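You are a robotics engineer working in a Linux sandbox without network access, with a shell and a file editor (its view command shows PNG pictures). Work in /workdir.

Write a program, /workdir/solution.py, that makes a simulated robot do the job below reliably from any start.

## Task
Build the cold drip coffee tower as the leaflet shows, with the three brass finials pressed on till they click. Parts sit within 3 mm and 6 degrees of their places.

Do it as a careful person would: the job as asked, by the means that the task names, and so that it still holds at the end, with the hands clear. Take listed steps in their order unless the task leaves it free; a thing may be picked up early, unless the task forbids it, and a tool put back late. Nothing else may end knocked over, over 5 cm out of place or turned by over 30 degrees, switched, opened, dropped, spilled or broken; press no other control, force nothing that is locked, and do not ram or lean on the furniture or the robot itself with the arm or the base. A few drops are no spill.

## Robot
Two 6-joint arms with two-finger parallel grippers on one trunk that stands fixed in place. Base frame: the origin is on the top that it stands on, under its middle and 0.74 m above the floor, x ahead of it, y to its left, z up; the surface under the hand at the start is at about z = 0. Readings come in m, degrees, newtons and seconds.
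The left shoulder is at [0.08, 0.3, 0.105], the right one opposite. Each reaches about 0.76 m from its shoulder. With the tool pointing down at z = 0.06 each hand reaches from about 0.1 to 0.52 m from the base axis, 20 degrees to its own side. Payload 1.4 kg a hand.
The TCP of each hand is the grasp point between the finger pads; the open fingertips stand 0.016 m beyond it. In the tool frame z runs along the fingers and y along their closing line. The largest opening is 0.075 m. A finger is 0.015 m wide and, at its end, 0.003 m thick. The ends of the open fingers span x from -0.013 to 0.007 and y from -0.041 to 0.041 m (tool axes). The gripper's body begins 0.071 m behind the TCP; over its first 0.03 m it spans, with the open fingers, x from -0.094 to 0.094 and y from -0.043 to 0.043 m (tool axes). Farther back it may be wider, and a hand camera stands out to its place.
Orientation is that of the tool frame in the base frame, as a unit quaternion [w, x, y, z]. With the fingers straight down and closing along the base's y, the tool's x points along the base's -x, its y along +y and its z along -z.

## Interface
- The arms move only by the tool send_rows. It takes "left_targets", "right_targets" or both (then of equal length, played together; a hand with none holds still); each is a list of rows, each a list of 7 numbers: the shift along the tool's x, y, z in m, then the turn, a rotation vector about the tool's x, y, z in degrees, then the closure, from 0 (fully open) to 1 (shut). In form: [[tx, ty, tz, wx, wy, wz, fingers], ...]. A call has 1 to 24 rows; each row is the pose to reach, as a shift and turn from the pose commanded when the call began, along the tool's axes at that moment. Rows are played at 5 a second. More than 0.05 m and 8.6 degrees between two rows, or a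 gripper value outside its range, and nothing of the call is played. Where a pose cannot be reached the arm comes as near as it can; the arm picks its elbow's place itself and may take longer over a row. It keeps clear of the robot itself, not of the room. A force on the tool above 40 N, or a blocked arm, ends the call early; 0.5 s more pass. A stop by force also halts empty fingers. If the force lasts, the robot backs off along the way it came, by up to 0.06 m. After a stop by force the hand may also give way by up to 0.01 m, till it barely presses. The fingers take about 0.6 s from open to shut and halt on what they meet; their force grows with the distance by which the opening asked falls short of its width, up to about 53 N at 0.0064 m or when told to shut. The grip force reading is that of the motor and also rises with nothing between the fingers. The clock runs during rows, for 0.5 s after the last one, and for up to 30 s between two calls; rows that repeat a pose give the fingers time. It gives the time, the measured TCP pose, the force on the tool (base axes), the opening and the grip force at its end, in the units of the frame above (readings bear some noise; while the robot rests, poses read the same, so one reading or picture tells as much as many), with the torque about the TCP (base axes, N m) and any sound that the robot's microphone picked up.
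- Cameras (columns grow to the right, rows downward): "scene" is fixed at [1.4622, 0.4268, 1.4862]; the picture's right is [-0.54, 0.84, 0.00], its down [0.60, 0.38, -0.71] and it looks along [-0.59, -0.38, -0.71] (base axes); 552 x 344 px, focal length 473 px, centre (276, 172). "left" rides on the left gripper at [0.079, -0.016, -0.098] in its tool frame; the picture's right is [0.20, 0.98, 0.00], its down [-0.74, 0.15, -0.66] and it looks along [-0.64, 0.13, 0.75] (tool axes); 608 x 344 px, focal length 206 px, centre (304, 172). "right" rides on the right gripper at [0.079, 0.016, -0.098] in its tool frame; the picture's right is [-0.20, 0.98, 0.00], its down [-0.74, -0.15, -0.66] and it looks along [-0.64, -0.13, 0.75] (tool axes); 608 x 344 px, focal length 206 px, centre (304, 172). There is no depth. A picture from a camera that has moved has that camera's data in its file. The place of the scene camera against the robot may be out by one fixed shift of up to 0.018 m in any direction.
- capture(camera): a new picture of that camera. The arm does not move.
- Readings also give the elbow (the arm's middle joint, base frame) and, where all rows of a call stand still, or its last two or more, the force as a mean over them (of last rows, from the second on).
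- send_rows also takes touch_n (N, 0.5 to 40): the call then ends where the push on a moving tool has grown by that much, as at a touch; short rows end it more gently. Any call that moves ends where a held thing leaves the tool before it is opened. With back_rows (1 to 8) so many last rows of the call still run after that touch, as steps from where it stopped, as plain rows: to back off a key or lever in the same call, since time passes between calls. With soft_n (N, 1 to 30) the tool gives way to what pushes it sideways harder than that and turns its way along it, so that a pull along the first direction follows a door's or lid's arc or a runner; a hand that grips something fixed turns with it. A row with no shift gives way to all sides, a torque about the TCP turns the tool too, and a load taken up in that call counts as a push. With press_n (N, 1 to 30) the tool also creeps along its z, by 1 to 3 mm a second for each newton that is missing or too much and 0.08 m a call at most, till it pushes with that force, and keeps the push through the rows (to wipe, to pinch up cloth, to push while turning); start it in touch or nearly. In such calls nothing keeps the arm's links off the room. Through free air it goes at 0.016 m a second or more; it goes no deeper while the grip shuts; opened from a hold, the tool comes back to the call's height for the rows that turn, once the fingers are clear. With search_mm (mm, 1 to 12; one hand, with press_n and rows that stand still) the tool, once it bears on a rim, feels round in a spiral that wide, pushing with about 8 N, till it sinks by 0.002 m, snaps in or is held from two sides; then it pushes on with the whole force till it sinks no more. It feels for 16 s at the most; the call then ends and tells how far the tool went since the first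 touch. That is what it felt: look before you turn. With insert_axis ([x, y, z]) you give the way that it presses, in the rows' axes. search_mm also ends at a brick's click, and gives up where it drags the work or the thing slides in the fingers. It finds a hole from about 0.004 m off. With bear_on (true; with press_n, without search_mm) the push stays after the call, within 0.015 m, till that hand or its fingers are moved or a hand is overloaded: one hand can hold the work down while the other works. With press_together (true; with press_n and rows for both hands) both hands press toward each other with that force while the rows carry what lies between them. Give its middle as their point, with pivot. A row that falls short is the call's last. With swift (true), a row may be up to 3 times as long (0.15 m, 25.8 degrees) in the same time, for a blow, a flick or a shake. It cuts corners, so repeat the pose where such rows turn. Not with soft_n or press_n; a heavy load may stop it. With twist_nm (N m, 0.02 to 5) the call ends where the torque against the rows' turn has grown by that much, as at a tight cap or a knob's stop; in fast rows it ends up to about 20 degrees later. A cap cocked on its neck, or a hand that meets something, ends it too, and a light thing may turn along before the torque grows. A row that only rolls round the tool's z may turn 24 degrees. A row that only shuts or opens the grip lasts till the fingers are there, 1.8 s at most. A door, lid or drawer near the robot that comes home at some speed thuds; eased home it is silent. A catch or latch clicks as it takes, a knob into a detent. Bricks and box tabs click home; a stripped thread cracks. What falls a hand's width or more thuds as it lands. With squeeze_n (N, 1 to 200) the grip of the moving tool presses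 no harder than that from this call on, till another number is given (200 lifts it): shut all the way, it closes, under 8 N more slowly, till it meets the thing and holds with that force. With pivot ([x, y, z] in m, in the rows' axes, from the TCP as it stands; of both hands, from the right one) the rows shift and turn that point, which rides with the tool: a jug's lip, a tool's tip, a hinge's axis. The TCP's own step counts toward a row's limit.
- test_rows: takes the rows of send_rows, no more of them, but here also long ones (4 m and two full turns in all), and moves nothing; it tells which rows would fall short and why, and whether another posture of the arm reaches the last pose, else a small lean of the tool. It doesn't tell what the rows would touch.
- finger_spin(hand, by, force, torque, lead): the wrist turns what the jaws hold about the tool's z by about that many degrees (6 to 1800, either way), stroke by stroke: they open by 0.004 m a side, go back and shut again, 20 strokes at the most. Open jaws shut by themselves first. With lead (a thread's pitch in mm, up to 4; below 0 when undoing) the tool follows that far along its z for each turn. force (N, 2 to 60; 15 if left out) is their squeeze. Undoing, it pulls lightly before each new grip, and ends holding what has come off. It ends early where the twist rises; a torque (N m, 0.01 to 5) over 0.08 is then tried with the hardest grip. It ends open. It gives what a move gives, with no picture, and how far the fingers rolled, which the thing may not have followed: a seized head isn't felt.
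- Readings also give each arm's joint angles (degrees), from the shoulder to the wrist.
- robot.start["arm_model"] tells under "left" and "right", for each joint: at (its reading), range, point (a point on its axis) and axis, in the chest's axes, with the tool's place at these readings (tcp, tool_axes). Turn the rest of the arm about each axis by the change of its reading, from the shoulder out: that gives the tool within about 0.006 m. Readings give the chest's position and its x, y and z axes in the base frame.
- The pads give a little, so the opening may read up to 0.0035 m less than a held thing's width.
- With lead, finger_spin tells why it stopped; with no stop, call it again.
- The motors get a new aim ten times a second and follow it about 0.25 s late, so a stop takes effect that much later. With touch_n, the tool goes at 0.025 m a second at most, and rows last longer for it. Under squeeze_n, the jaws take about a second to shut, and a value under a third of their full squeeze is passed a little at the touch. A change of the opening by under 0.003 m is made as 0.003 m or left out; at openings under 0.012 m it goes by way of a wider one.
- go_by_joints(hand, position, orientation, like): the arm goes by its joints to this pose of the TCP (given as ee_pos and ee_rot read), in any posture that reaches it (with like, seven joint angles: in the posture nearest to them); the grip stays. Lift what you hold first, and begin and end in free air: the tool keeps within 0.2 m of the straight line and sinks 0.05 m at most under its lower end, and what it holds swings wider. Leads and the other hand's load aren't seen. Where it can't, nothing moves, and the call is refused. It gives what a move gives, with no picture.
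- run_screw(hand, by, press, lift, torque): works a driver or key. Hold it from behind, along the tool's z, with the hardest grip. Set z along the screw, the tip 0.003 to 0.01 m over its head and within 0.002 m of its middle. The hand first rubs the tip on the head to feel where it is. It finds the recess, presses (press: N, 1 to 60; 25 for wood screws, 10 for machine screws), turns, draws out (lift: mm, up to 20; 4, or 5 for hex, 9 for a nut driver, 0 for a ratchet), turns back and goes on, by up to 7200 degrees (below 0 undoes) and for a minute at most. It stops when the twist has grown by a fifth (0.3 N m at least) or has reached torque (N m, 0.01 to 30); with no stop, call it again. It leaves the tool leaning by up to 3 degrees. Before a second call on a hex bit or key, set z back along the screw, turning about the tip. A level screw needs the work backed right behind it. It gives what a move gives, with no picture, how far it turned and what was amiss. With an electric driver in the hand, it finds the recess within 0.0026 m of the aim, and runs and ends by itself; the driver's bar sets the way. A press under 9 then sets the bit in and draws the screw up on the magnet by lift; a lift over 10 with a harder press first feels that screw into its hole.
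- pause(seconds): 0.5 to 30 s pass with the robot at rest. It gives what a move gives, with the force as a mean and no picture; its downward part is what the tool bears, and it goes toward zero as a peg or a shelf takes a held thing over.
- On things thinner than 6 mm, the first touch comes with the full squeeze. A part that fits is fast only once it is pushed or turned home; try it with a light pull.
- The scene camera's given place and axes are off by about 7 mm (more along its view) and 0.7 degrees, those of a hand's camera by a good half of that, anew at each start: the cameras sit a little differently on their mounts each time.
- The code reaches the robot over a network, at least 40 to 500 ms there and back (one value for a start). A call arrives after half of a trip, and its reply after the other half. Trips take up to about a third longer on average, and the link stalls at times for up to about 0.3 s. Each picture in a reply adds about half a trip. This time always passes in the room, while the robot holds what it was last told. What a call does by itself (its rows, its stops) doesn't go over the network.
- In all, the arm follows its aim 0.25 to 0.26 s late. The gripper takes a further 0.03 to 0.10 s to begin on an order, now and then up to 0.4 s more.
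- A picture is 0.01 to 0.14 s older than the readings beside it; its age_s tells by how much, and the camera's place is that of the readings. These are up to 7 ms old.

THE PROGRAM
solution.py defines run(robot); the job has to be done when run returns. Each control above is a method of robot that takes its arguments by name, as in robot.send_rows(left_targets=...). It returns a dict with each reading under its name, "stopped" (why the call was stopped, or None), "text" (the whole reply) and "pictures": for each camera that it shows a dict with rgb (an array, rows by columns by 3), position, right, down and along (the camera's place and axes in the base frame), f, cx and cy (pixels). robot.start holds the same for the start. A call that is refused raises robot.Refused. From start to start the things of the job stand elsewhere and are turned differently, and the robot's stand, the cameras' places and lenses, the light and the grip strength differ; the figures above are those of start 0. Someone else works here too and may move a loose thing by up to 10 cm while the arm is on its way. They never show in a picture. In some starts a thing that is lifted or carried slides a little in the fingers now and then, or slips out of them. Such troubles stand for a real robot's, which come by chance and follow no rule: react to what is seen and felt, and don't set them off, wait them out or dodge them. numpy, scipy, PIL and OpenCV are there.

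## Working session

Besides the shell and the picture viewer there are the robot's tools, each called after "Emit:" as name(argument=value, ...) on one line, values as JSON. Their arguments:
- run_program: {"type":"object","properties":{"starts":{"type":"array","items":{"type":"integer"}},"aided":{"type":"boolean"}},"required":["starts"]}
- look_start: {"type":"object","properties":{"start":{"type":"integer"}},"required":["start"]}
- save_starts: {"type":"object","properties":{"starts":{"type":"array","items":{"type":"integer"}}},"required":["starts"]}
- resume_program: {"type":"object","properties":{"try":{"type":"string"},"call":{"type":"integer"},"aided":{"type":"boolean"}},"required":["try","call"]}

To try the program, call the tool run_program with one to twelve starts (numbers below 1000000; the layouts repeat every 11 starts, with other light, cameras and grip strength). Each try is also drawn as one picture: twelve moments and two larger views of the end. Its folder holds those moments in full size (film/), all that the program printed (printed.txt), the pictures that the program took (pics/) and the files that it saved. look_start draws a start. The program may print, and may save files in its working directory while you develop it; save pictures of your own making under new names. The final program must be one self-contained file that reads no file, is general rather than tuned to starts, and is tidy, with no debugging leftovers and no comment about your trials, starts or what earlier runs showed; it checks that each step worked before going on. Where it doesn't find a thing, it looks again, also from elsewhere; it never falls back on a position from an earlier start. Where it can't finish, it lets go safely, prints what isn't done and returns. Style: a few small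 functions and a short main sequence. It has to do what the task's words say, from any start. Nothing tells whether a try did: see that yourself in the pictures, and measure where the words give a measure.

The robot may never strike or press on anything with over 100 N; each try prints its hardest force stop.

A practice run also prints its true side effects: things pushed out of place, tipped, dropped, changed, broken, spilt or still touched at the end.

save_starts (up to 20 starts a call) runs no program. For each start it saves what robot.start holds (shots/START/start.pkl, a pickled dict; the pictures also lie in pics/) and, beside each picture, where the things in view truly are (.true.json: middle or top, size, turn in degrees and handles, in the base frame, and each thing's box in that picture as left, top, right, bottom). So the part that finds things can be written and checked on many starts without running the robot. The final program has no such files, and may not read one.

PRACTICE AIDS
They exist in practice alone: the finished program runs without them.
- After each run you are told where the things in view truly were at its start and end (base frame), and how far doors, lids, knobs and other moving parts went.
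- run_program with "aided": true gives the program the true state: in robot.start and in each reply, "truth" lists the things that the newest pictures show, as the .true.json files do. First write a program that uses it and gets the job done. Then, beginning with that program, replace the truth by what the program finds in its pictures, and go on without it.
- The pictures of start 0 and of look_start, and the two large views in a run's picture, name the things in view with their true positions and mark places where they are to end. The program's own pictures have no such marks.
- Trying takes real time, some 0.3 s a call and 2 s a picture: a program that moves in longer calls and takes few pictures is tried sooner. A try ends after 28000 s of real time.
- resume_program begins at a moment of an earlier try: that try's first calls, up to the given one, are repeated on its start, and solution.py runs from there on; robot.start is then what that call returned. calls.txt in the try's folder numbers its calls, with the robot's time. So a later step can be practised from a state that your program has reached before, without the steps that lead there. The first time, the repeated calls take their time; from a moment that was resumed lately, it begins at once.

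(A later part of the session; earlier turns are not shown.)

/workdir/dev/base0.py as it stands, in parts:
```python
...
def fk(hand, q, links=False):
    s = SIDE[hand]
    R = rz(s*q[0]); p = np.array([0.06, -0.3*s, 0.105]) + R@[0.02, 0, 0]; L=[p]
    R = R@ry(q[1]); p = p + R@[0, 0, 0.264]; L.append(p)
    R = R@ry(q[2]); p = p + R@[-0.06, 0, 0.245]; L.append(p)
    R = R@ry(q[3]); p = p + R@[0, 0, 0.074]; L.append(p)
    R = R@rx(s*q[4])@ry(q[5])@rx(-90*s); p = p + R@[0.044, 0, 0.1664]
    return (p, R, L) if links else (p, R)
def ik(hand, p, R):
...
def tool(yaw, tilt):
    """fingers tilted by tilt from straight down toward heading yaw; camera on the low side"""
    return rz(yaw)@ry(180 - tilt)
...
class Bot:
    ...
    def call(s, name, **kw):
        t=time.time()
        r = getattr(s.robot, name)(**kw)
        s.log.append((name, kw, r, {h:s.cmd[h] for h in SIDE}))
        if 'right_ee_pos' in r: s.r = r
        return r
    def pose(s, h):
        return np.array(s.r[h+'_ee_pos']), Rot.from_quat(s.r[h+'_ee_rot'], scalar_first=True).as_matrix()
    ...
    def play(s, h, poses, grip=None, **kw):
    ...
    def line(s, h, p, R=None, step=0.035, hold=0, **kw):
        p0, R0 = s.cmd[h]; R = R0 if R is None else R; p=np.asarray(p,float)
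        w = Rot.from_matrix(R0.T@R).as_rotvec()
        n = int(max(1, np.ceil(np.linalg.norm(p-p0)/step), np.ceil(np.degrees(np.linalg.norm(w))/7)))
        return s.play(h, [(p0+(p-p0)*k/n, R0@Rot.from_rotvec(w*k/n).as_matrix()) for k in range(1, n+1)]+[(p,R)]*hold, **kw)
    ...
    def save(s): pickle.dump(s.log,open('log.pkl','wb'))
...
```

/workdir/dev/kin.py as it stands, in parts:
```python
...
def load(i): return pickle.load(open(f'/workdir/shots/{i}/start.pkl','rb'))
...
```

View /workdir/v/b.png

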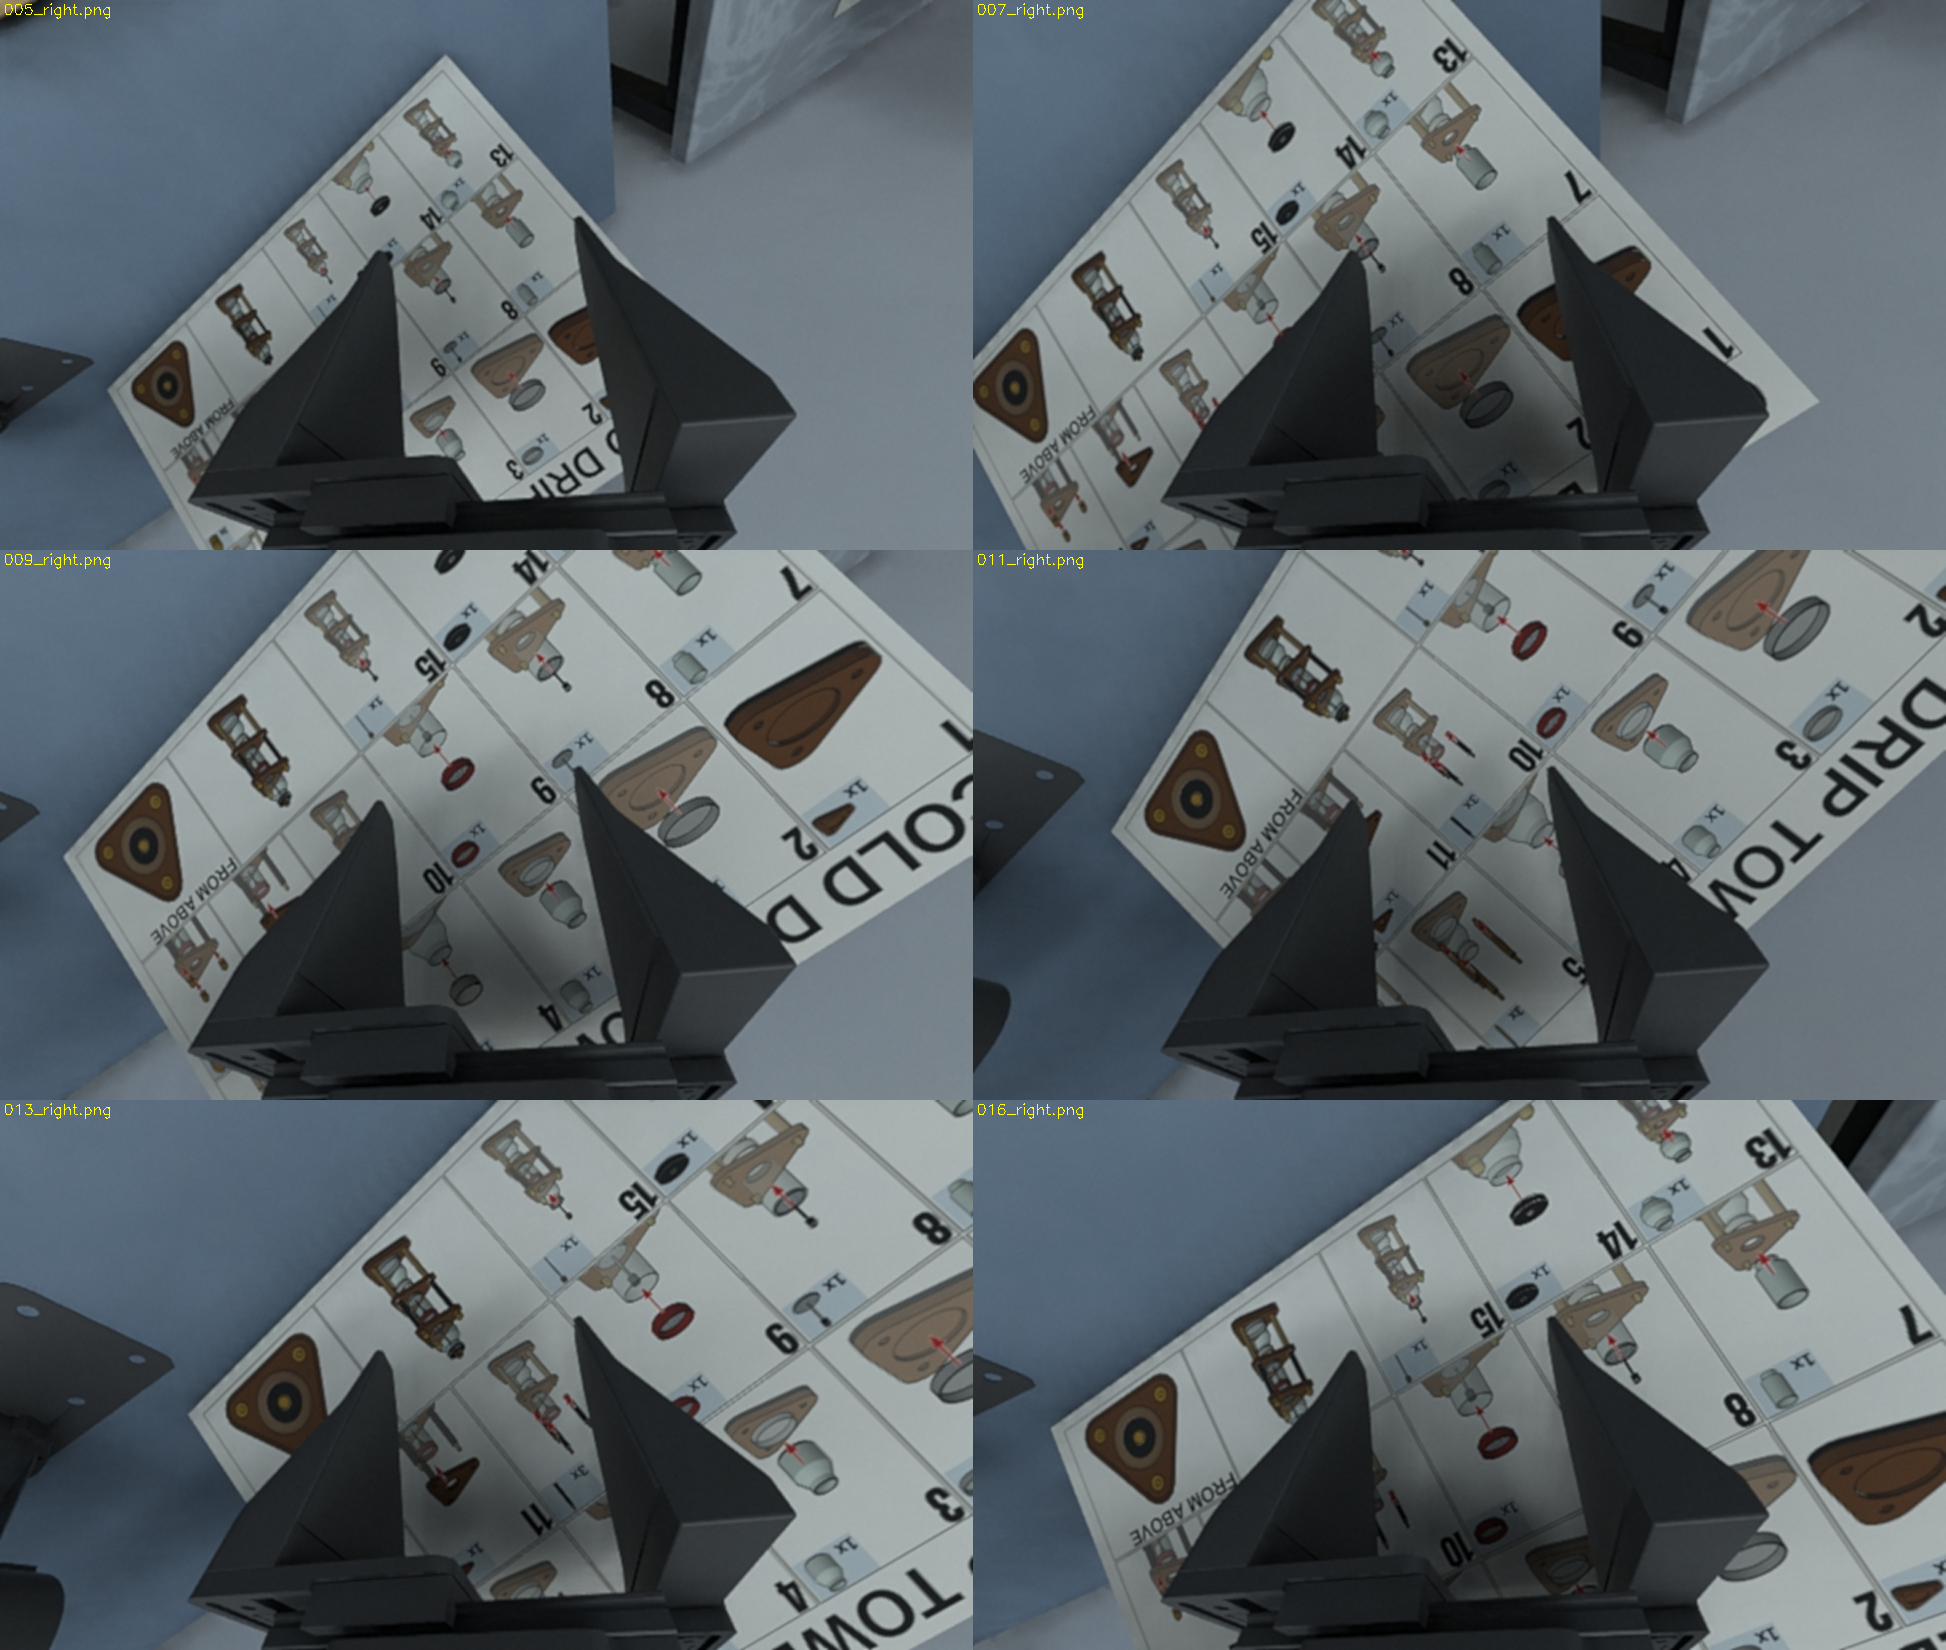

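View /workdir/v/a.png

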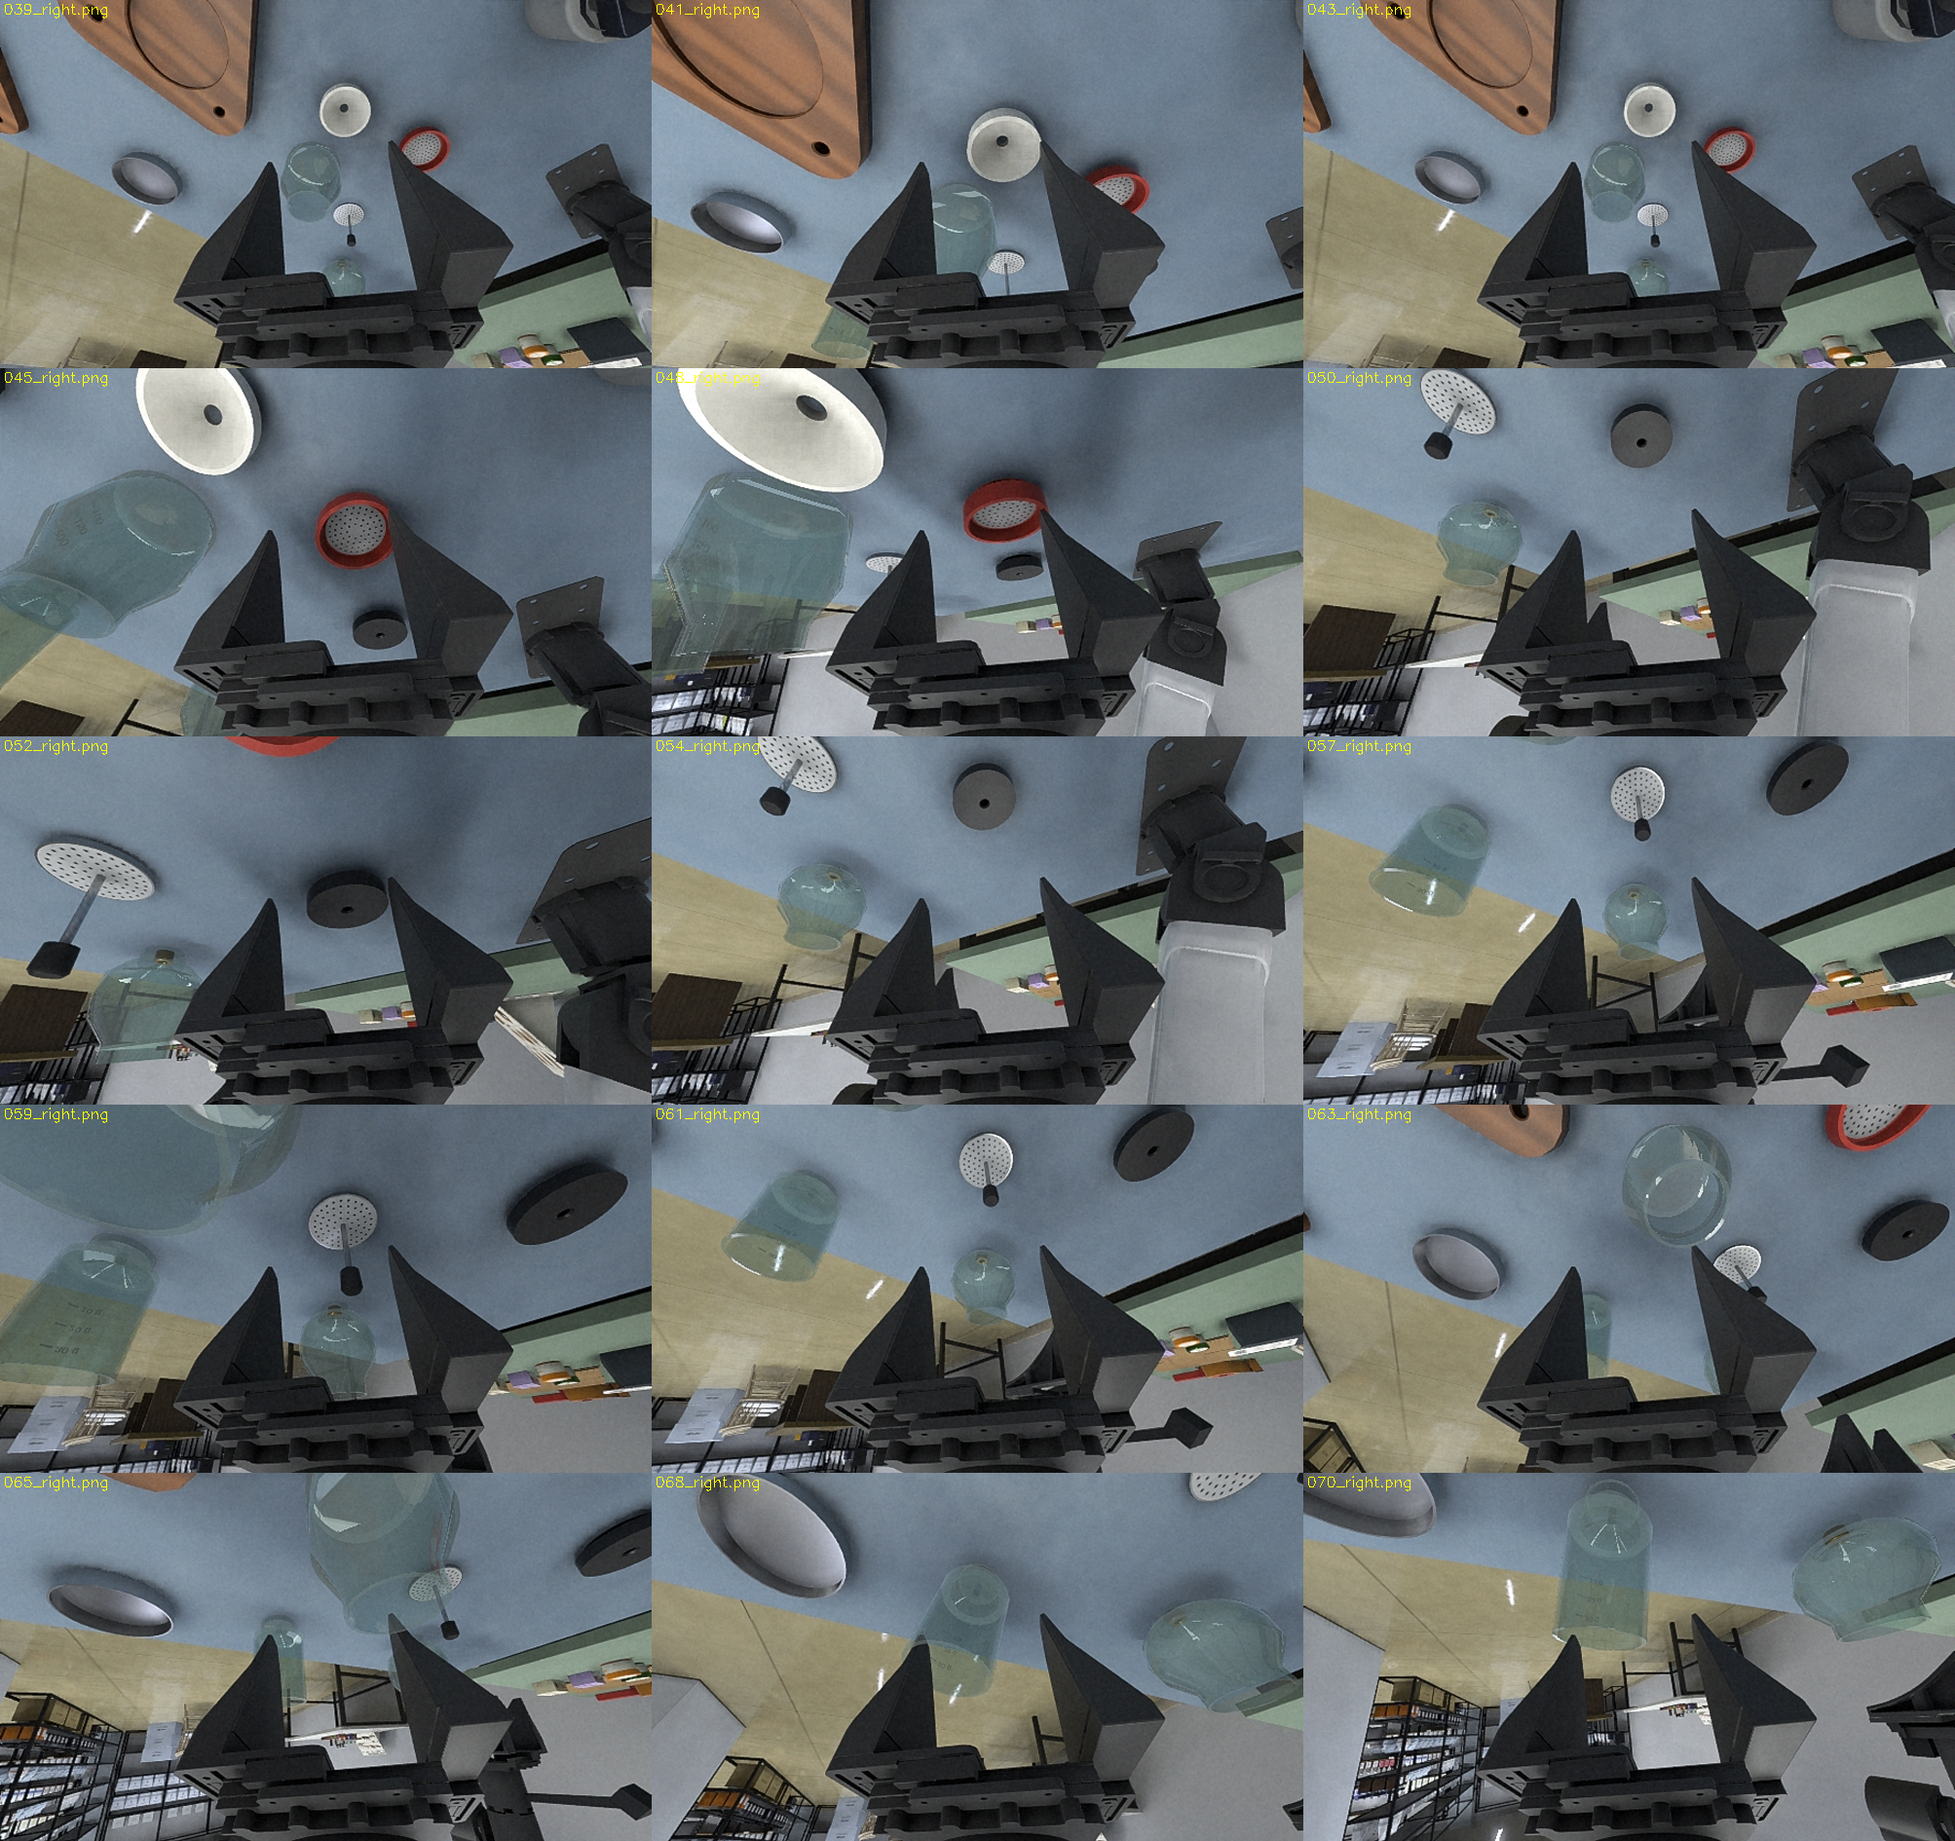

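```bash
cd /workdir && cat dev/a7.py dev/a8.py && cat > dev/a10.py <<'E'
import sys; sys.path.insert(0,'/workdir/dev')
from vis0 import *
def jac(h,q):
    p0,R0=fk(h,q); J=np.zeros((6,6))
    for j in range(6):
        d=np.zeros(6); d[j]=1e-3
        p,R=fk(h,q+d); J[:3,j]=(p-p0)/np.radians(1e-3); J[3:,j]=Rot.from_matrix(R@R0.T).as_rotvec()/np.radians(1e-3)
    return J
if __name__=='__main__':
  for st in (0,4,8):
    L=pickle.load(open(f'runs/005_start{st}/log.pkl','rb')); E=[];T=[];D=[]; qp=None
    for n,kw,r,cmd in L[1:]:
        if n!='send_rows': continue
        q=np.array(r['right_joint angles'])[[0,1,3,4,5,6]]
        p=np.array(r['right_ee_pos']); R=Rot.from_quat(r['right_ee_rot'],scalar_first=True).as_matrix()
        qr,_=ik('right',p,R); qc,_=ik('right',*cmd['right'])
        tau=jac('right',q).T@np.r_[r['right_ft_force'],r['right_ft_torque']]
        if qp is not None: E.append(qc-q); T.append(tau); D.append(q-qp)
        qp=q
    E=np.array(E);T=np.array(T);D=np.array(D)
    print(st,'e std',E.std(0),'tau std',T.std(0))
    for j in range(6):
        A=np.c_[E[:,j],np.ones(len(E))]; c=np.linalg.lstsq(A,T[:,j],rcond=None)[0]
        big=abs(D[:,j])>3
        print(j,'K Nm/rad',np.round(c[0]*57.3,1),round(c[1],3),'res',(A@c-T[:,j]).std().round(3),' e+',E[big&(D[:,j]>0),j].mean().round(2),E[big&(D[:,j]>0),j].std().round(2),'e-',E[big&(D[:,j]<0),j].mean().round(2),E[big&(D[:,j]<0),j].std().round(2))
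  print(L[5][2]['text'])
E
python3 dev/a10.py
```

```text
from a6 import *
def gt(q,s=1):
    O,A,p,R=frames(q,s)
    com=[(O[1]+O[2])/2,(O[2]+O[3])/2,(O[3]+O[4])/2,O[4],p+R@[-0.04,0,-0.1]]; m=[1.4,1.0,0.45,0.4,0.8]
    return np.array([sum(A[j]@np.cross(com[k]-O[j],[0,0,-9.81*m[k]]) for k in range(max(0,j-1),5)) for j in range(6)])
if __name__=='__main__':
  for run in sys.argv[1:]:
    D=pickle.load(open(run+'/cal.pkl','rb'))
    for d in D: d['t']=gt(d['q'])
    for use in (0,1,2):
      def res(x):
        out=[]
        for d in D:
            p,R=fk('right',d['q']+x[:6]+(use>0)*x[15:21]*d['t']+(use>1)*x[21:27]*np.tanh(d['t']/0.05)); pc=p+R@(CAMP['right']+x[6:9])+x[12:15]; Rc=R@rv(x[9:12])@CAMR['right']
            out.append(np.r_[(d['p']-pc)*1000,Rot.from_matrix(d['R']@Rc.T).as_rotvec(degrees=True)*4])
        return np.r_[np.concatenate(out),x[9:12]*100,x[15:]*0.3]
      s=least_squares(res,np.zeros(27),loss='soft_l1'); x=s.x
      r=s.fun[:6*len(D)].reshape(-1,6)/[1,1,1,4,4,4]
      print(run,x[:6],x[6:9]*1000,np.degrees(x[9:12]),x[12:15]*1000,x[15:21],x[21:],'\n rms',np.sqrt((r**2).mean(0)))
    if run==sys.argv[1]:
      for d,e in zip(D,r): print(d['i'],np.round(d['q']),np.round(d['t'],2),np.round(e,2))
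from a7 import *
IM=np.full((6*220,6*280,3),255,np.uint8)
def sc(r,c,x,y,s):
    x=np.array(x,float); lo,hi=x.min()-1e-6,x.max()+1e-6; X=c*280+15+(x-lo)/(hi-lo)*250; Y=r*220+110-np.clip(y,-2,2)*50
    cv2.rectangle(IM,(c*280,r*220),(c*280+279,r*220+219),(0,0,0)); 
    for v in (-1,0,1): cv2.line(IM,(c*280,r*220+110+50*v),(c*280+279,r*220+110+50*v),(200,200,200))
    if lo<0<hi: x0=int(c*280+15-lo/(hi-lo)*250); cv2.line(IM,(x0,r*220),(x0,r*220+219),(200,200,200))
    cv2.putText(IM,f'J{r+1} {lo:.2f}..{hi:.2f}',(c*280+3,r*220+14),0,0.45,(0,0,0))
    for a,b,k in zip(X,Y,s): cv2.circle(IM,(int(a),int(b)),3,(0,0,255) if k>0 else (255,0,0) if k<0 else (0,150,0),-1)

for k,run in enumerate(sys.argv[1:]):
    D=pickle.load(open(run+'/cal.pkl','rb'))
    L=pickle.load(open(run+'/log.pkl','rb'))
    for d in D:
        d['t']=gt(d['q']); qs=[np.array(e[2]['right_joint angles'])[[0,1,3,4,5,6]] for e in L[:d['i']] if 'right_joint angles' in e[2]]; d['dq']=qs[-1]-qs[-2]
    def one(d,x,e=0):
        p,R=fk('right',d['q']+x[:6]+e); pc=p+R@(CAMP['right']+x[6:9])+x[12:15]; Rc=R@rv(x[9:12])@CAMR['right']
        return np.r_[(d['p']-pc)*1000,Rot.from_matrix(d['R']@Rc.T).as_rotvec(degrees=True)*4]
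    s=least_squares(lambda x:np.r_[np.concatenate([one(d,x) for d in D]),x[9:12]*100],np.zeros(15),loss='cauchy'); x=s.x
    print(x)
    E=[];R=[]
    for d in D:
        s=least_squares(lambda e:np.r_[one(d,x,e),e*0.7],np.zeros(6)); E.append(s.x); R.append(np.linalg.norm(s.fun[:6]))
    E=np.array(E); T=np.array([d['t'] for d in D]); DQ=np.array([d['dq'] for d in D]); print(np.round(R,1))
    for j in range(6):
        sc(j,2*k,T[:,j] if j else [d['q'][0] for d in D],E[:,j],DQ[:,j]); sc(j,2*k+1,[d['q'][j] for d in D],E[:,j],DQ[:,j])
cv2.imwrite('v/a.png',IM)
0 e std [0.3353 0.2935 0.3234 0.2787 0.2969 0.3475] tau std [0.2167 0.2778 0.7933 0.5193 0.1557 0.0971]
0 K Nm/rad -6.4 -0.031 res 0.213  e+ 0.03 0.34 e- -0.3 0.29
1 K Nm/rad 18.3 0.107 res 0.262  e+ 0.05 0.22 e- -0.32 0.27
2 K Nm/rad -72.8 0.178 res 0.678  e+ 0.33 0.3 e- -0.17 0.23
3 K Nm/rad 30.0 0.069 res 0.498  e+ 0.1 0.28 e- -0.19 0.26
4 K Nm/rad 2.1 0.024 res 0.155  e+ 0.12 0.23 e- -0.3 0.22
5 K Nm/rad -3.3 -0.014 res 0.095  e+ -0.09 0.38 e- -0.29 0.31
4 e std [0.3445 0.2671 0.2941 0.249  0.2758 0.371 ] tau std [0.2239 0.3083 0.8158 0.5281 0.1341 0.0914]
0 K Nm/rad -7.3 0.007 res 0.22  e+ 0.21 0.39 e- -0.03 0.27
1 K Nm/rad 25.7 0.062 res 0.284  e+ 0.16 0.24 e- -0.17 0.18
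2 K Nm/rad -70.5 -0.024 res 0.731  e+ 0.09 0.26 e- -0.21 0.22
3 K Nm/rad 18.4 -0.0 res 0.522  e+ 0.27 0.19 e- -0.13 0.25
4 K Nm/rad 4.4 -0.003 res 0.132  e+ 0.22 0.14 e- -0.11 0.19
5 K Nm/rad -2.3 -0.001 res 0.09  e+ 0.31 0.33 e- -0.01 0.42
8 e std [0.2934 0.3025 0.3519 0.2589 0.2231 0.3224] tau std [0.2309 0.2502 0.7707 0.508  0.1573 0.0973]
0 K Nm/rad -2.7 -0.021 res 0.231  e+ -0.02 0.28 e- -0.12 0.38
1 K Nm/rad 13.5 0.026 res 0.24  e+ 0.35 0.2 e- -0.11 0.26
2 K Nm/rad -42.0 -0.028 res 0.726  e+ 0.06 0.29 e- -0.38 0.33
3 K Nm/rad 23.4 -0.027 res 0.497  e+ 0.22 0.21 e- 0.01 0.28
4 K Nm/rad -8.9 0.013 res 0.153  e+ 0.15 0.17 e- -0.18 0.23
5 K Nm/rad 1.1 -0.008 res 0.097  e+ -0.05 0.27 e- -0.08 0.44
taken
```

```bash
cd /workdir && cat > dev/e4.py <<'E'
def qrow(b,h,qs,**kw):
    return b.play(h,[fk(h,q) for q in qs],**kw)
def show(b,h,qc,tag):
    r=b.r; qr,_=ik(h,*b.pose(h))
    print(tag,'e',np.round(qc-qr,2),'qr-q',np.round(qr-b.q(h),2),'F',r[h+'_ft_force'],r[h+'_ft_torque'],'p',r[h+'_ee_pos'],round(r['time_s'],1))
def run(robot):
    b=Bot(robot); h='right'
    b.line(h,[0.36,-0.3,0.22],tool(0,30)); print(b.r['text'])
    q0,_=ik(h,*b.cmd[h]); show(b,h,q0,'arr')
    for k in range(4):
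        qrow(b,h,[q0]*3); show(b,h,q0,'hold')
    b.call('pause',seconds=3); show(b,h,q0,'pause')
    for j in range(6):
        for d in [0.2,0.4,0.6,0.8,1.0,1.2,1.0,0.8,0.6,0.4,0.2,0]:
            q=q0.copy(); q[j]+=d; qrow(b,h,[q]); show(b,h,q0,f'j{j} {d}')
    b.save()
E
cat dev/base0.py dev/e4.py > solution.py
```

```text
(no output)
```

Emit:
run_program(starts=[4])

```text
start 4: the program ran to its end; ended at 74 s after 78 calls; force stops 0; side effects: none; picture: runs/006_start4/film.png
truly, at the start (base frame, m): tower base middle [0.253, -0.288, 0.012], turned 87.0 degrees; drip dish middle [0.451, -0.189, 0.008], turned 92.0 degrees; small carafe middle [0.277, -0.106, 0.044], turned 70.0 degrees; white funnel middle [0.159, -0.109, 0.012], turned 74.0 degrees; pale post middle [0.243, -0.641, 0.091], turned 96.0 degrees; dark post middle [0.248, -0.691, 0.091], turned 96.0 degrees; pale post middle [0.193, -0.646, 0.091], turned 96.0 degrees; dark post middle [0.198, -0.696, 0.091], turned 96.0 degrees; pale post middle [0.144, -0.651, 0.091], turned 96.0 degrees; dark post middle [0.148, -0.701, 0.091], turned 96.0 degrees; tower shelf middle [0.397, -0.514, 0.006], turned 84.0 degrees; tower shelf middle [0.19, -0.507, 0.006], turned 91.0 degrees; coffee cylinder middle [0.443, -0.058, 0.048], turned 75.0 degrees; steel filter middle [0.297, 0.019, 0.031], turned 65.0 degrees; red spreader middle [0.191, 0.018, 0.01], turned 71.0 degrees; water globe middle [0.408, 0.143, 0.049], turned 69.0 degrees
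truly, at the end (base frame, m): tower base middle [0.253, -0.288, 0.012], turned 87.0 degrees; drip dish middle [0.451, -0.189, 0.008], turned 92.0 degrees; small carafe middle [0.277, -0.106, 0.044], turned 70.0 degrees; white funnel middle [0.159, -0.109, 0.012], turned 74.0 degrees; pale post middle [0.243, -0.641, 0.091], turned 96.0 degrees; dark post middle [0.248, -0.691, 0.091], turned 96.0 degrees; pale post middle [0.193, -0.646, 0.091], turned 96.0 degrees; dark post middle [0.198, -0.696, 0.091], turned 96.0 degrees; pale post middle [0.144, -0.651, 0.091], turned 96.0 degrees; dark post middle [0.148, -0.701, 0.091], turned 96.0 degrees; tower shelf middle [0.397, -0.514, 0.006], turned 84.0 degrees; tower shelf middle [0.19, -0.507, 0.006], turned 91.0 degrees; coffee cylinder middle [0.443, -0.058, 0.048], turned 75.0 degrees; steel filter middle [0.297, 0.019, 0.031], turned 65.0 degrees; red spreader middle [0.191, 0.018, 0.01], turned 71.0 degrees; water globe middle [0.408, 0.143, 0.049], turned 69.0 degrees
] F [0.5, -1.1, 1.2] [-0.01, 0.02, 0.01] p [0.3609, -0.3015, 0.22] 60.5
j4 0.4 e [-0.06 -0.27  0.23 -0.15 -0.47  0.06] qr-q [ 0.06  0.09 -0.09  0.1  -0.03 -0.06] F [-0.7, -0.2, 0.0] [0.0, -0.03, 0.0] p [0.3605, -0.3011, 0.2197] 61.3
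j4 0.2 e [-0.12 -0.23  0.12 -0.09 -0.42 -0.13] qr-q [-0.08  0.05  0.02  0.03 -0.08  0.03] F [-0.2, -0.6, -0.8] [-0.01, 0.03, -0.05] p [0.3604, -0.3005, 0.2194] 62.2
j4 0 e [-0.12 -0.23  0.12 -0.09 -0.42 -0.13] qr-q [-0.08  0.05  0.02  0.03 -0.08  0.03] F [-1.6, -0.1, -0.1] [0.04, 0.0, 0.02] p [0.3604, -0.3005, 0.2194] 63.1
j5 0.2 e [-0.2  -0.17  0.06  0.12 -0.07 -0.06] qr-q [ 0.   -0.01 -0.02  0.02 -0.03 -0.04] F [-1.8, -1.0, -2.3] [0.05, -0.02, 0.03] p [0.361, -0.2991, 0.2197] 64.0
j5 0.4 e [-0.11 -0.17  0.06  0.12 -0.06 -0.1 ] qr-q [ 0.01 -0.01 -0.02  0.02  0.06 -0.  ] F [1.0, -0.2, -0.1] [0.0, 0.0, -0.01] p [0.361, -0.2995, 0.2197] 64.8
j5 0.6 e [-0.12 -0.24  0.33 -0.18  0.08 -0.49] qr-q [ 0.02 -0.04  0.01  0.02  0.02 -0.01] F [0.6, -1.0, 0.8] [-0.05, -0.04, 0.05] p [0.3606, -0.2988, 0.2204] 65.7
j5 0.8 e [ 0.06 -0.26  0.35 -0.18  0.16 -0.34] qr-q [-0.06 -0.02 -0.01  0.02 -0.06 -0.06] F [-0.2, 0.8, -1.0] [0.02, 0.0, 0.03] p [0.3607, -0.2996, 0.2204] 66.6
j5 1.0 e [ 0.06 -0.28  0.36 -0.17  0.16 -0.34] qr-q [-0.06 -0.   -0.02  0.02 -0.06 -0.06] F [-0.8, -0.5, 0.3] [-0.04, 0.02, -0.02] p [0.3608, -0.2996, 0.2204] 67.5
j5 1.2 e [-0.24 -0.26  0.32 -0.16 -0.21 -1.01] qr-q [ 0.04 -0.03  0.02  0.    0.01  0.01] F [0.8, -0.3, 0.1] [0.01, 0.0, 0.04] p [0.3607, -0.2986, 0.2203] 68.3
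j5 1.0 e [-0.24 -0.26  0.32 -0.16 -0.21 -1.01] qr-q [ 0.04 -0.03  0.02  0.    0.01  0.01] F [0.0, -0.9, -0.2] [0.02, -0.01, 0.0] p [0.3607, -0.2986, 0.2203] 69.2
j5 0.8 e [-0.15 -0.26  0.32 -0.16 -0.17 -0.93] qr-q [ 0.05 -0.03  0.02 -0.   -0.03  0.03] F [0.9, -0.8, 0.9] [-0.02, 0.01, -0.01] p [0.3607, -0.299, 0.2203] 70.1
j5 0.6 e [-0.15 -0.26  0.32 -0.16 -0.17 -0.93] qr-q [ 0.05 -0.03  0.02 -0.   -0.03  0.03] F [-0.7, -0.1, 0.8] [0.02, 0.0, 0.03] p [0.3607, -0.299, 0.2203] 71.0
j5 0.4 e [ 0.03 -0.3   0.43 -0.22  0.01 -0.45] qr-q [ 0.07  0.01 -0.09  0.06  0.09  0.05] F [0.5, 1.5, 0.0] [-0.02, -0.03, -0.08] p [0.3608, -0.2998, 0.2206] 71.8
j5 0.2 e [ 0.06 -0.3   0.42 -0.22  0.13 -0.45] qr-q [-0.06  0.01 -0.08  0.06 -0.13 -0.05] F [-0.9, 0.4, -1.1] [-0.01, 0.01, -0.01] p [0.3608, -0.2996, 0.2206] 72.7
j5 0 e [ 0.08 -0.16  0.26 -0.19  0.12 -0.07] qr-q [ 0.02  0.07 -0.12  0.04 -0.12 -0.03] F [-2.1, 0.3, -2.2] [-0.06, -0.05, -0.02] p [0.3602, -0.3, 0.2204] 73.6
```

```bash
cd /workdir && sed 's/qr-q.*F /F /' runs/006_start4/printed.txt | cut -c1-150 | head -75
```

```text
time_s: 1.6
left_ee_pos: [0.3978, 0.2971, 0.1031]
left_ee_rot: [-0.01, 0.0, 1.0, -0.002]
left_ft_force: [-0.2, -0.2, 0.4]
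left_ft_torque: [0.01, -0.01, -0.02]
left_opening: 0.075
left_grip_force: 0.1
left_joint angles: [0.4, 25.7, 0.0, 78.2, 77.3, 89.8, 0.3]
left_elbow: [0.1939, 0.2991, 0.3429]
right_ee_pos: [0.3599, -0.2987, 0.2198]
right_ee_rot: [0.255, -0.002, 0.967, 0.001]
right_ft_force: [2.0, 0.4, 2.4]
right_ft_torque: [0.04, 0.04, 0.05]
right_opening: 0.075
right_grip_force: 0.0
right_joint angles: [0.2, -8.3, 0.0, 92.5, 66.2, 89.9, -0.1]
right_elbow: [0.042, -0.2999, 0.3659]
right joints allow a turn about the tool's z of: [120.0, -120.0]
chest position: [-0.0, -0.0001, 0.105]
chest axes: [[1.0, 0.0, 0.0], [0.0, 1.0, 0.0], [0.0, 0.0, 1.0]]
arr e [-0.21 -0.39  0.44 -0.5   0.06  0.01] F [2.0, 0.4, 2.4] [0.04, 0.04, 0.05] p [0.3599, -0.2987, 0.2198] 1.6
hold e [-0.14 -0.39  0.44 -0.5   0.21  0.04] F [0.7, 0.0, 0.3] [-0.01, 0.01, 0.01] p [0.3599, -0.2987, 0.2198] 2.9
hold e [-0.14 -0.39  0.41 -0.47  0.21  0.04] F [0.5, -0.2, 0.9] [-0.01, 0.0, -0.02] p [0.3599, -0.2987, 0.2197] 4.2
hold e [-0.14 -0.39  0.41 -0.47  0.21  0.04] F [1.2, -0.6, 0.7] [0.01, -0.01, 0.0] p [0.3599, -0.2987, 0.2197] 5.4
hold e [-0.14 -0.39  0.41 -0.47  0.21  0.04] F [-0.1, -0.7, 0.7] [0.0, 0.02, 0.01] p [0.3599, -0.2987, 0.2197] 6.7
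pause e [-0.14 -0.36  0.36 -0.45  0.21  0.04] F [1.2, -0.3, 0.4] [0.04, 0.02, 0.03] p [0.3598, -0.2987, 0.2196] 10.4
j0 0.2 e [-0.14 -0.36  0.36 -0.45  0.21  0.04] F [-0.2, 0.2, 1.1] [0.01, 0.01, -0.03] p [0.3598, -0.2987, 0.2196] 11.2
j0 0.4 e [-0.29 -0.36  0.28 -0.38  0.16  0.02] F [0.3, 0.0, 1.2] [-0.03, 0.02, 0.02] p [0.3599, -0.298, 0.2193] 12.1
j0 0.6 e [-0.51  0.04  0.   -0.13 -0.02 -0.03] F [-1.6, 0.1, -0.6] [-0.02, -0.05, -0.05] p [0.3594, -0.2974, 0.22] 13.0
j0 0.8 e [-0.87 -0.    0.01 -0.1  -0.17 -0.23] F [-0.7, -0.9, -0.5] [0.03, 0.0, 0.01] p [0.3596, -0.2958, 0.2199] 13.9
j0 1.0 e [-0.83 -0.02  0.03 -0.1   0.07  0.22] F [-0.8, -0.3, -1.8] [0.03, 0.0, 0.03] p [0.3597, -0.2956, 0.2199] 14.8
j0 1.2 e [-1.02 -0.02  0.   -0.07  0.12  0.13] F [-0.9, -1.5, 0.3] [0.0, 0.0, 0.02] p [0.3597, -0.2944, 0.2198] 15.6
j0 1.0 e [-0.84 -0.05  0.   -0.04  0.18  0.18] F [1.2, 0.1, 1.2] [0.0, 0.02, -0.01] p [0.3599, -0.2952, 0.2197] 16.5
j0 0.8 e [-0.85 -0.05  0.   -0.04  0.06  0.2 ] F [-0.1, 0.2, 0.1] [0.02, 0.02, 0.02] p [0.3599, -0.2955, 0.2197] 17.4
j0 0.6 e [-0.81 -0.16  0.13 -0.18 -0.   -0.1 ] F [0.1, 0.6, -0.9] [0.0, 0.01, 0.01] p [0.3599, -0.2957, 0.2197] 18.3
j0 0.4 e [-0.54 -0.02 -0.05 -0.02  0.1   0.03] F [-0.2, 0.3, -0.2] [0.01, 0.0, -0.02] p [0.3598, -0.2969, 0.2196] 19.1
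j0 0.2 e [-0.35 -0.08  0.15 -0.16  0.03  0.  ] F [1.0, 0.5, 1.4] [0.02, 0.0, -0.02] p [0.3599, -0.2981, 0.2202] 20.0
j0 0 e [-0.03 -0.08  0.19 -0.21  0.12  0.05] F [0.2, -0.1, -1.0] [0.0, -0.01, -0.04] p [0.3598, -0.2995, 0.2204] 20.9
j1 0.2 e [-0.01 -0.04  0.08 -0.02  0.13  0.07] F [2.3, 0.3, 2.1] [0.02, 0.06, -0.07] p [0.3602, -0.2996, 0.2202] 21.8
j1 0.4 e [-0.1  -0.14  0.2  -0.15  0.09 -0.01] F [-0.4, 0.2, 0.4] [-0.01, 0.03, -0.02] p [0.3602, -0.2992, 0.2202] 22.6
j1 0.6 e [-0.15 -0.57  0.16 -0.04  0.1   0.07] F [0.1, -0.3, 0.4] [0.0, 0.04, 0.04] p [0.3614, -0.299, 0.218] 23.5
j1 0.8 e [-0.   -0.51 -0.04  0.1   0.03  0.11] F [3.7, -0.1, 2.0] [0.0, 0.08, -0.05] p [0.3613, -0.3, 0.2174] 24.4
j1 1.0 e [-0.13 -1.06  0.04 -0.02 -0.01  0.11] F [-0.8, 0.1, -0.7] [-0.01, -0.02, -0.01] p [0.3621, -0.2994, 0.215] 25.3
j1 1.2 e [-0.11 -1.06  0.07 -0.04  0.    0.12] F [-0.3, -0.4, 0.1] [0.03, 0.03, 0.0] p [0.3621, -0.2995, 0.2151] 26.1
j1 1.0 e [-0.11 -1.06  0.07 -0.04  0.    0.12] F [0.4, 0.0, -0.3] [0.0, -0.03, 0.01] p [0.3621, -0.2995, 0.2151] 27.0
j1 0.8 e [-0.09 -1.02  0.18 -0.19  0.01  0.14] F [-0.8, -0.2, 0.0] [0.0, -0.02, 0.02] p [0.3617, -0.2996, 0.2157] 27.9
j1 0.6 e [ 0.15 -0.82  0.08  0.07  0.3   0.07] F [-2.3, 0.6, -3.1] [0.0, -0.03, -0.04] p [0.3621, -0.3, 0.2165] 28.8
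j1 0.4 e [ 0.13 -0.84  0.14  0.02  0.29  0.06] F [0.4, 0.3, 0.4] [0.02, 0.0, -0.02] p [0.3621, -0.2999, 0.2167] 29.7
j1 0.2 e [-0.06 -0.21 -0.09  0.1   0.14  0.14] F [1.8, 0.1, 0.6] [0.0, 0.03, 0.0] p [0.3606, -0.2994, 0.2186] 30.5
j1 0 e [-0.13 -0.33  0.05 -0.07 -0.04 -0.01] F [-0.1, -0.7, 0.1] [0.0, 0.02, 0.0] p [0.3605, -0.2994, 0.2186] 31.4
j2 0.2 e [-0.18 -0.1  -0.24  0.13 -0.03  0.07] F [-1.3, -1.7, -1.5] [0.08, 0.02, 0.07] p [0.3601, -0.2992, 0.2184] 32.3
j2 0.4 e [-0.18 -0.04 -0.53  0.12 -0.03  0.07] F [-0.4, -0.9, -0.2] [0.02, -0.01, 0.06] p [0.3592, -0.2992, 0.217] 33.2
j2 0.6 e [-0.04 -0.03 -0.52  0.09  0.12  0.05] F [0.8, 0.6, 1.1] [-0.02, 0.01, -0.04] p [0.3591, -0.2995, 0.2171] 34.0
j2 0.8 e [-0.07 -0.06 -0.6  -0.04 -0.    0.05] F [-0.2, -0.5, -0.3] [0.01, -0.01, 0.0] p [0.3584, -0.2997, 0.2163] 34.9
j2 1.0 e [-0.13 -0.08 -0.76  0.03 -0.04 -0.01] F [-1.5, -0.6, 0.9] [0.03, -0.02, 0.01] p [0.3583, -0.2994, 0.2154] 35.8
j2 1.2 e [ 0.07 -0.1  -1.16  0.08  0.   -0.05] F [-0.5, 0.1, -1.3] [-0.04, -0.04, -0.02] p [0.3575, -0.3003, 0.2132] 36.7
j2 1.0 e [ 0.13 -0.14 -0.88 -0.02  0.07  0.12] F [1.4, 0.4, 0.5] [0.0, -0.02, -0.01] p [0.3579, -0.3006, 0.2144] 37.6
j2 0.8 e [-0.02 -0.28 -0.62 -0.14  0.02  0.09] F [-0.6, -0.5, -1.3] [-0.02, -0.01, 0.01] p [0.3584, -0.2999, 0.215] 38.5
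j2 0.6 e [ 0.17 -0.19 -0.55  0.06  0.19  0.12] F [0.8, -0.5, -0.8] [-0.01, -0.04, -0.01] p [0.3592, -0.3004, 0.2161] 39.3
j2 0.4 e [ 0.17 -0.2  -0.56  0.09  0.19  0.12] F [-0.7, -0.3, -0.1] [-0.01, -0.04, -0.01] p [0.3593, -0.3004, 0.216] 40.2
j2 0.2 e [ 0.1  -0.18 -0.25 -0.03  0.19  0.17] F [-1.8, -0.1, -1.8] [0.01, 0.01, 0.02] p [0.3596, -0.3001, 0.2177] 41.1
j2 0 e [ 0.24 -0.22  0.01 -0.14  0.34  0.15] F [0.3, -0.3, 0.8] [0.0, 0.01, 0.0] p [0.3599, -0.3004, 0.2188] 42.0
j3 0.2 e [ 0.12 -0.17  0.02 -0.19  0.2   0.19] F [-1.1, -0.2, -2.1] [-0.02, 0.02, 0.0] p [0.3596, -0.3002, 0.219] 42.8
j3 0.4 e [ 0.24 -0.13  0.01 -0.22  0.34  0.15] F [0.3, 0.1, 0.0] [0.04, -0.03, -0.02] p [0.3594, -0.3004, 0.2191] 43.7
j3 0.6 e [-0.   -0.13  0.12 -0.81  0.06  0.22] F [-1.4, 0.3, -1.9] [-0.01, -0.03, 0.01] p [0.3573, -0.3, 0.2189] 44.6
j3 0.8 e [ 0.08 -0.13  0.12 -0.81  0.18  0.15] F [-1.2, -0.6, -0.6] [0.02, 0.01, 0.02] p [0.3573, -0.3, 0.2189] 45.5
j3 1.0 e [ 0.08 -0.11  0.13 -0.83  0.21  0.26] F [0.7, -0.3, 0.8] [-0.01, -0.03, 0.02] p [0.3572, -0.3, 0.219] 46.3
j3 1.2 e [-0.11 -0.12  0.14 -1.19  0.    0.12] F [0.4, -0.4, 1.6] [0.02, 0.05, 0.02] p [0.3558, -0.2995, 0.2185] 47.2
j3 1.0 e [ 0.11 -0.07  0.21 -1.18  0.08  0.21] F [-1.9, 0.6, -0.8] [0.04, -0.02, -0.04] p [0.3559, -0.3005, 0.2192] 48.1
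j3 0.8 e [ 0.26 -0.22  0.27 -1.22  0.26  0.31] F [-1.0, 0.5, -0.7] [0.01, 0.02, 0.0] p [0.3562, -0.3008, 0.2187] 49.0
j3 0.6 e [ 0.29 -0.24  0.34 -1.03  0.36  0.2 ] F [-0.4, 0.2, -0.5] [-0.03, -0.02, -0.03] p [0.3572, -0.3006, 0.2193] 49.8
j3 0.4 e [ 0.02 -0.17  0.32 -0.61  0.07  0.24] F [0.7, 0.4, 1.2] [0.03, 0.05, -0.01] p [0.3587, -0.3001, 0.2201] 50.7
j3 0.2 e [ 0.02 -0.21  0.35 -0.6   0.07  0.24] F [-0.5, 0.2, 0.5] [-0.03, -0.01, 0.0] p [0.3589, -0.3001, 0.2201] 51.6
j3 0 e [ 0.03 -0.25  0.24 -0.08  0.16  0.11] F [1.4, 0.1, 2.0] [-0.03, 0.02, -0.01] p [0.3608, -0.2998, 0.22] 52.5
j4 0.2 e [ 0.01 -0.25  0.24 -0.08  0.15  0.09] F [0.5, 0.1, 0.2] [0.02, 0.02, 0.03] p [0.3608, -0.2997, 0.22] 53.4
```

```bash
cd /workdir && cat runs/005_start0/pics/$(ls runs/005_start0/pics | grep json | sed -n 10p); echo; cat > dev/e5.py <<'E'
def show(b,h,tag):
    r=b.r; qc,_=ik(h,*b.cmd[h])
    print(tag,'dq',np.round(qc-b.q(h),1),'F',r[h+'_ft_force'],r[h+'_ft_torque'],'p',r[h+'_ee_pos'],'dp',np.round((b.cmd[h][0]-r[h+'_ee_pos'])*1000,1),round(r['time_s'],1),r['stopped'])
def run(robot):
    b=Bot(robot); h='right'
    for tilt in (0,40):
        b.line(h,[0.40,-0.33,0.10],tool(0,tilt),grip=1.0)
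        for tn in (1,2,3,5):
            b.line(h,[0.40,-0.33,0.10]); b.line(h,[0.40,-0.33,0.09]); show(b,h,'top')
            b.line(h,[0.40,-0.33,0.06],touch_n=tn,step=0.005); show(b,h,f'free touch {tn}')
        for tn in (2,4,8):
            b.line(h,[0.40,-0.33,0.04]); show(b,h,'hover')
            b.line(h,[0.40,-0.33,-0.01],touch_n=tn,step=0.003); show(b,h,f'table touch {tn}')
        print(b.r['text'])
        b.line(h,[0.40,-0.33,0.04])
        for z in list(np.arange(0.03,-0.03,-0.004))+[-0.02,-0.01,0,0.01,0.02,0.03]:
            b.line(h,[0.40,-0.33,z],hold=2); show(b,h,f'z {z:.3f}')
            if b.r['stopped']: break
        b.line(h,[0.40,-0.33,0.04])
        b.line(h,[0.40,-0.33,-0.01],touch_n=3,step=0.003); show(b,h,f'table touch')
        for pn in (5,15,25):
            b.line(h,b.cmd[h][0],hold=12,press_n=pn,insert_axis=list(b.cmd[h][1].T@[0,0,-1.])); show(b,h,f'press {pn}')
        print(b.r['text'])
        b.cmd[h]=b.pose(h)
        b.line(h,b.cmd[h][0]+[0,0,0.05]); show(b,h,'up')
        b.cmd[h]=b.pose(h)
    b.save()
E
cat dev/base0.py dev/e5.py > solution.py
```

```text
{"position": [0.0738, -0.2794, 0.2313], "right": [-0.0201, 0.9864, 0.1634], "down": [0.4497, -0.1371, 0.8826], "along": [0.893, 0.0912, -0.4408], "f": 206.2, "cx": 304.0, "cy": 172.0, "age_s": 0.042}
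```

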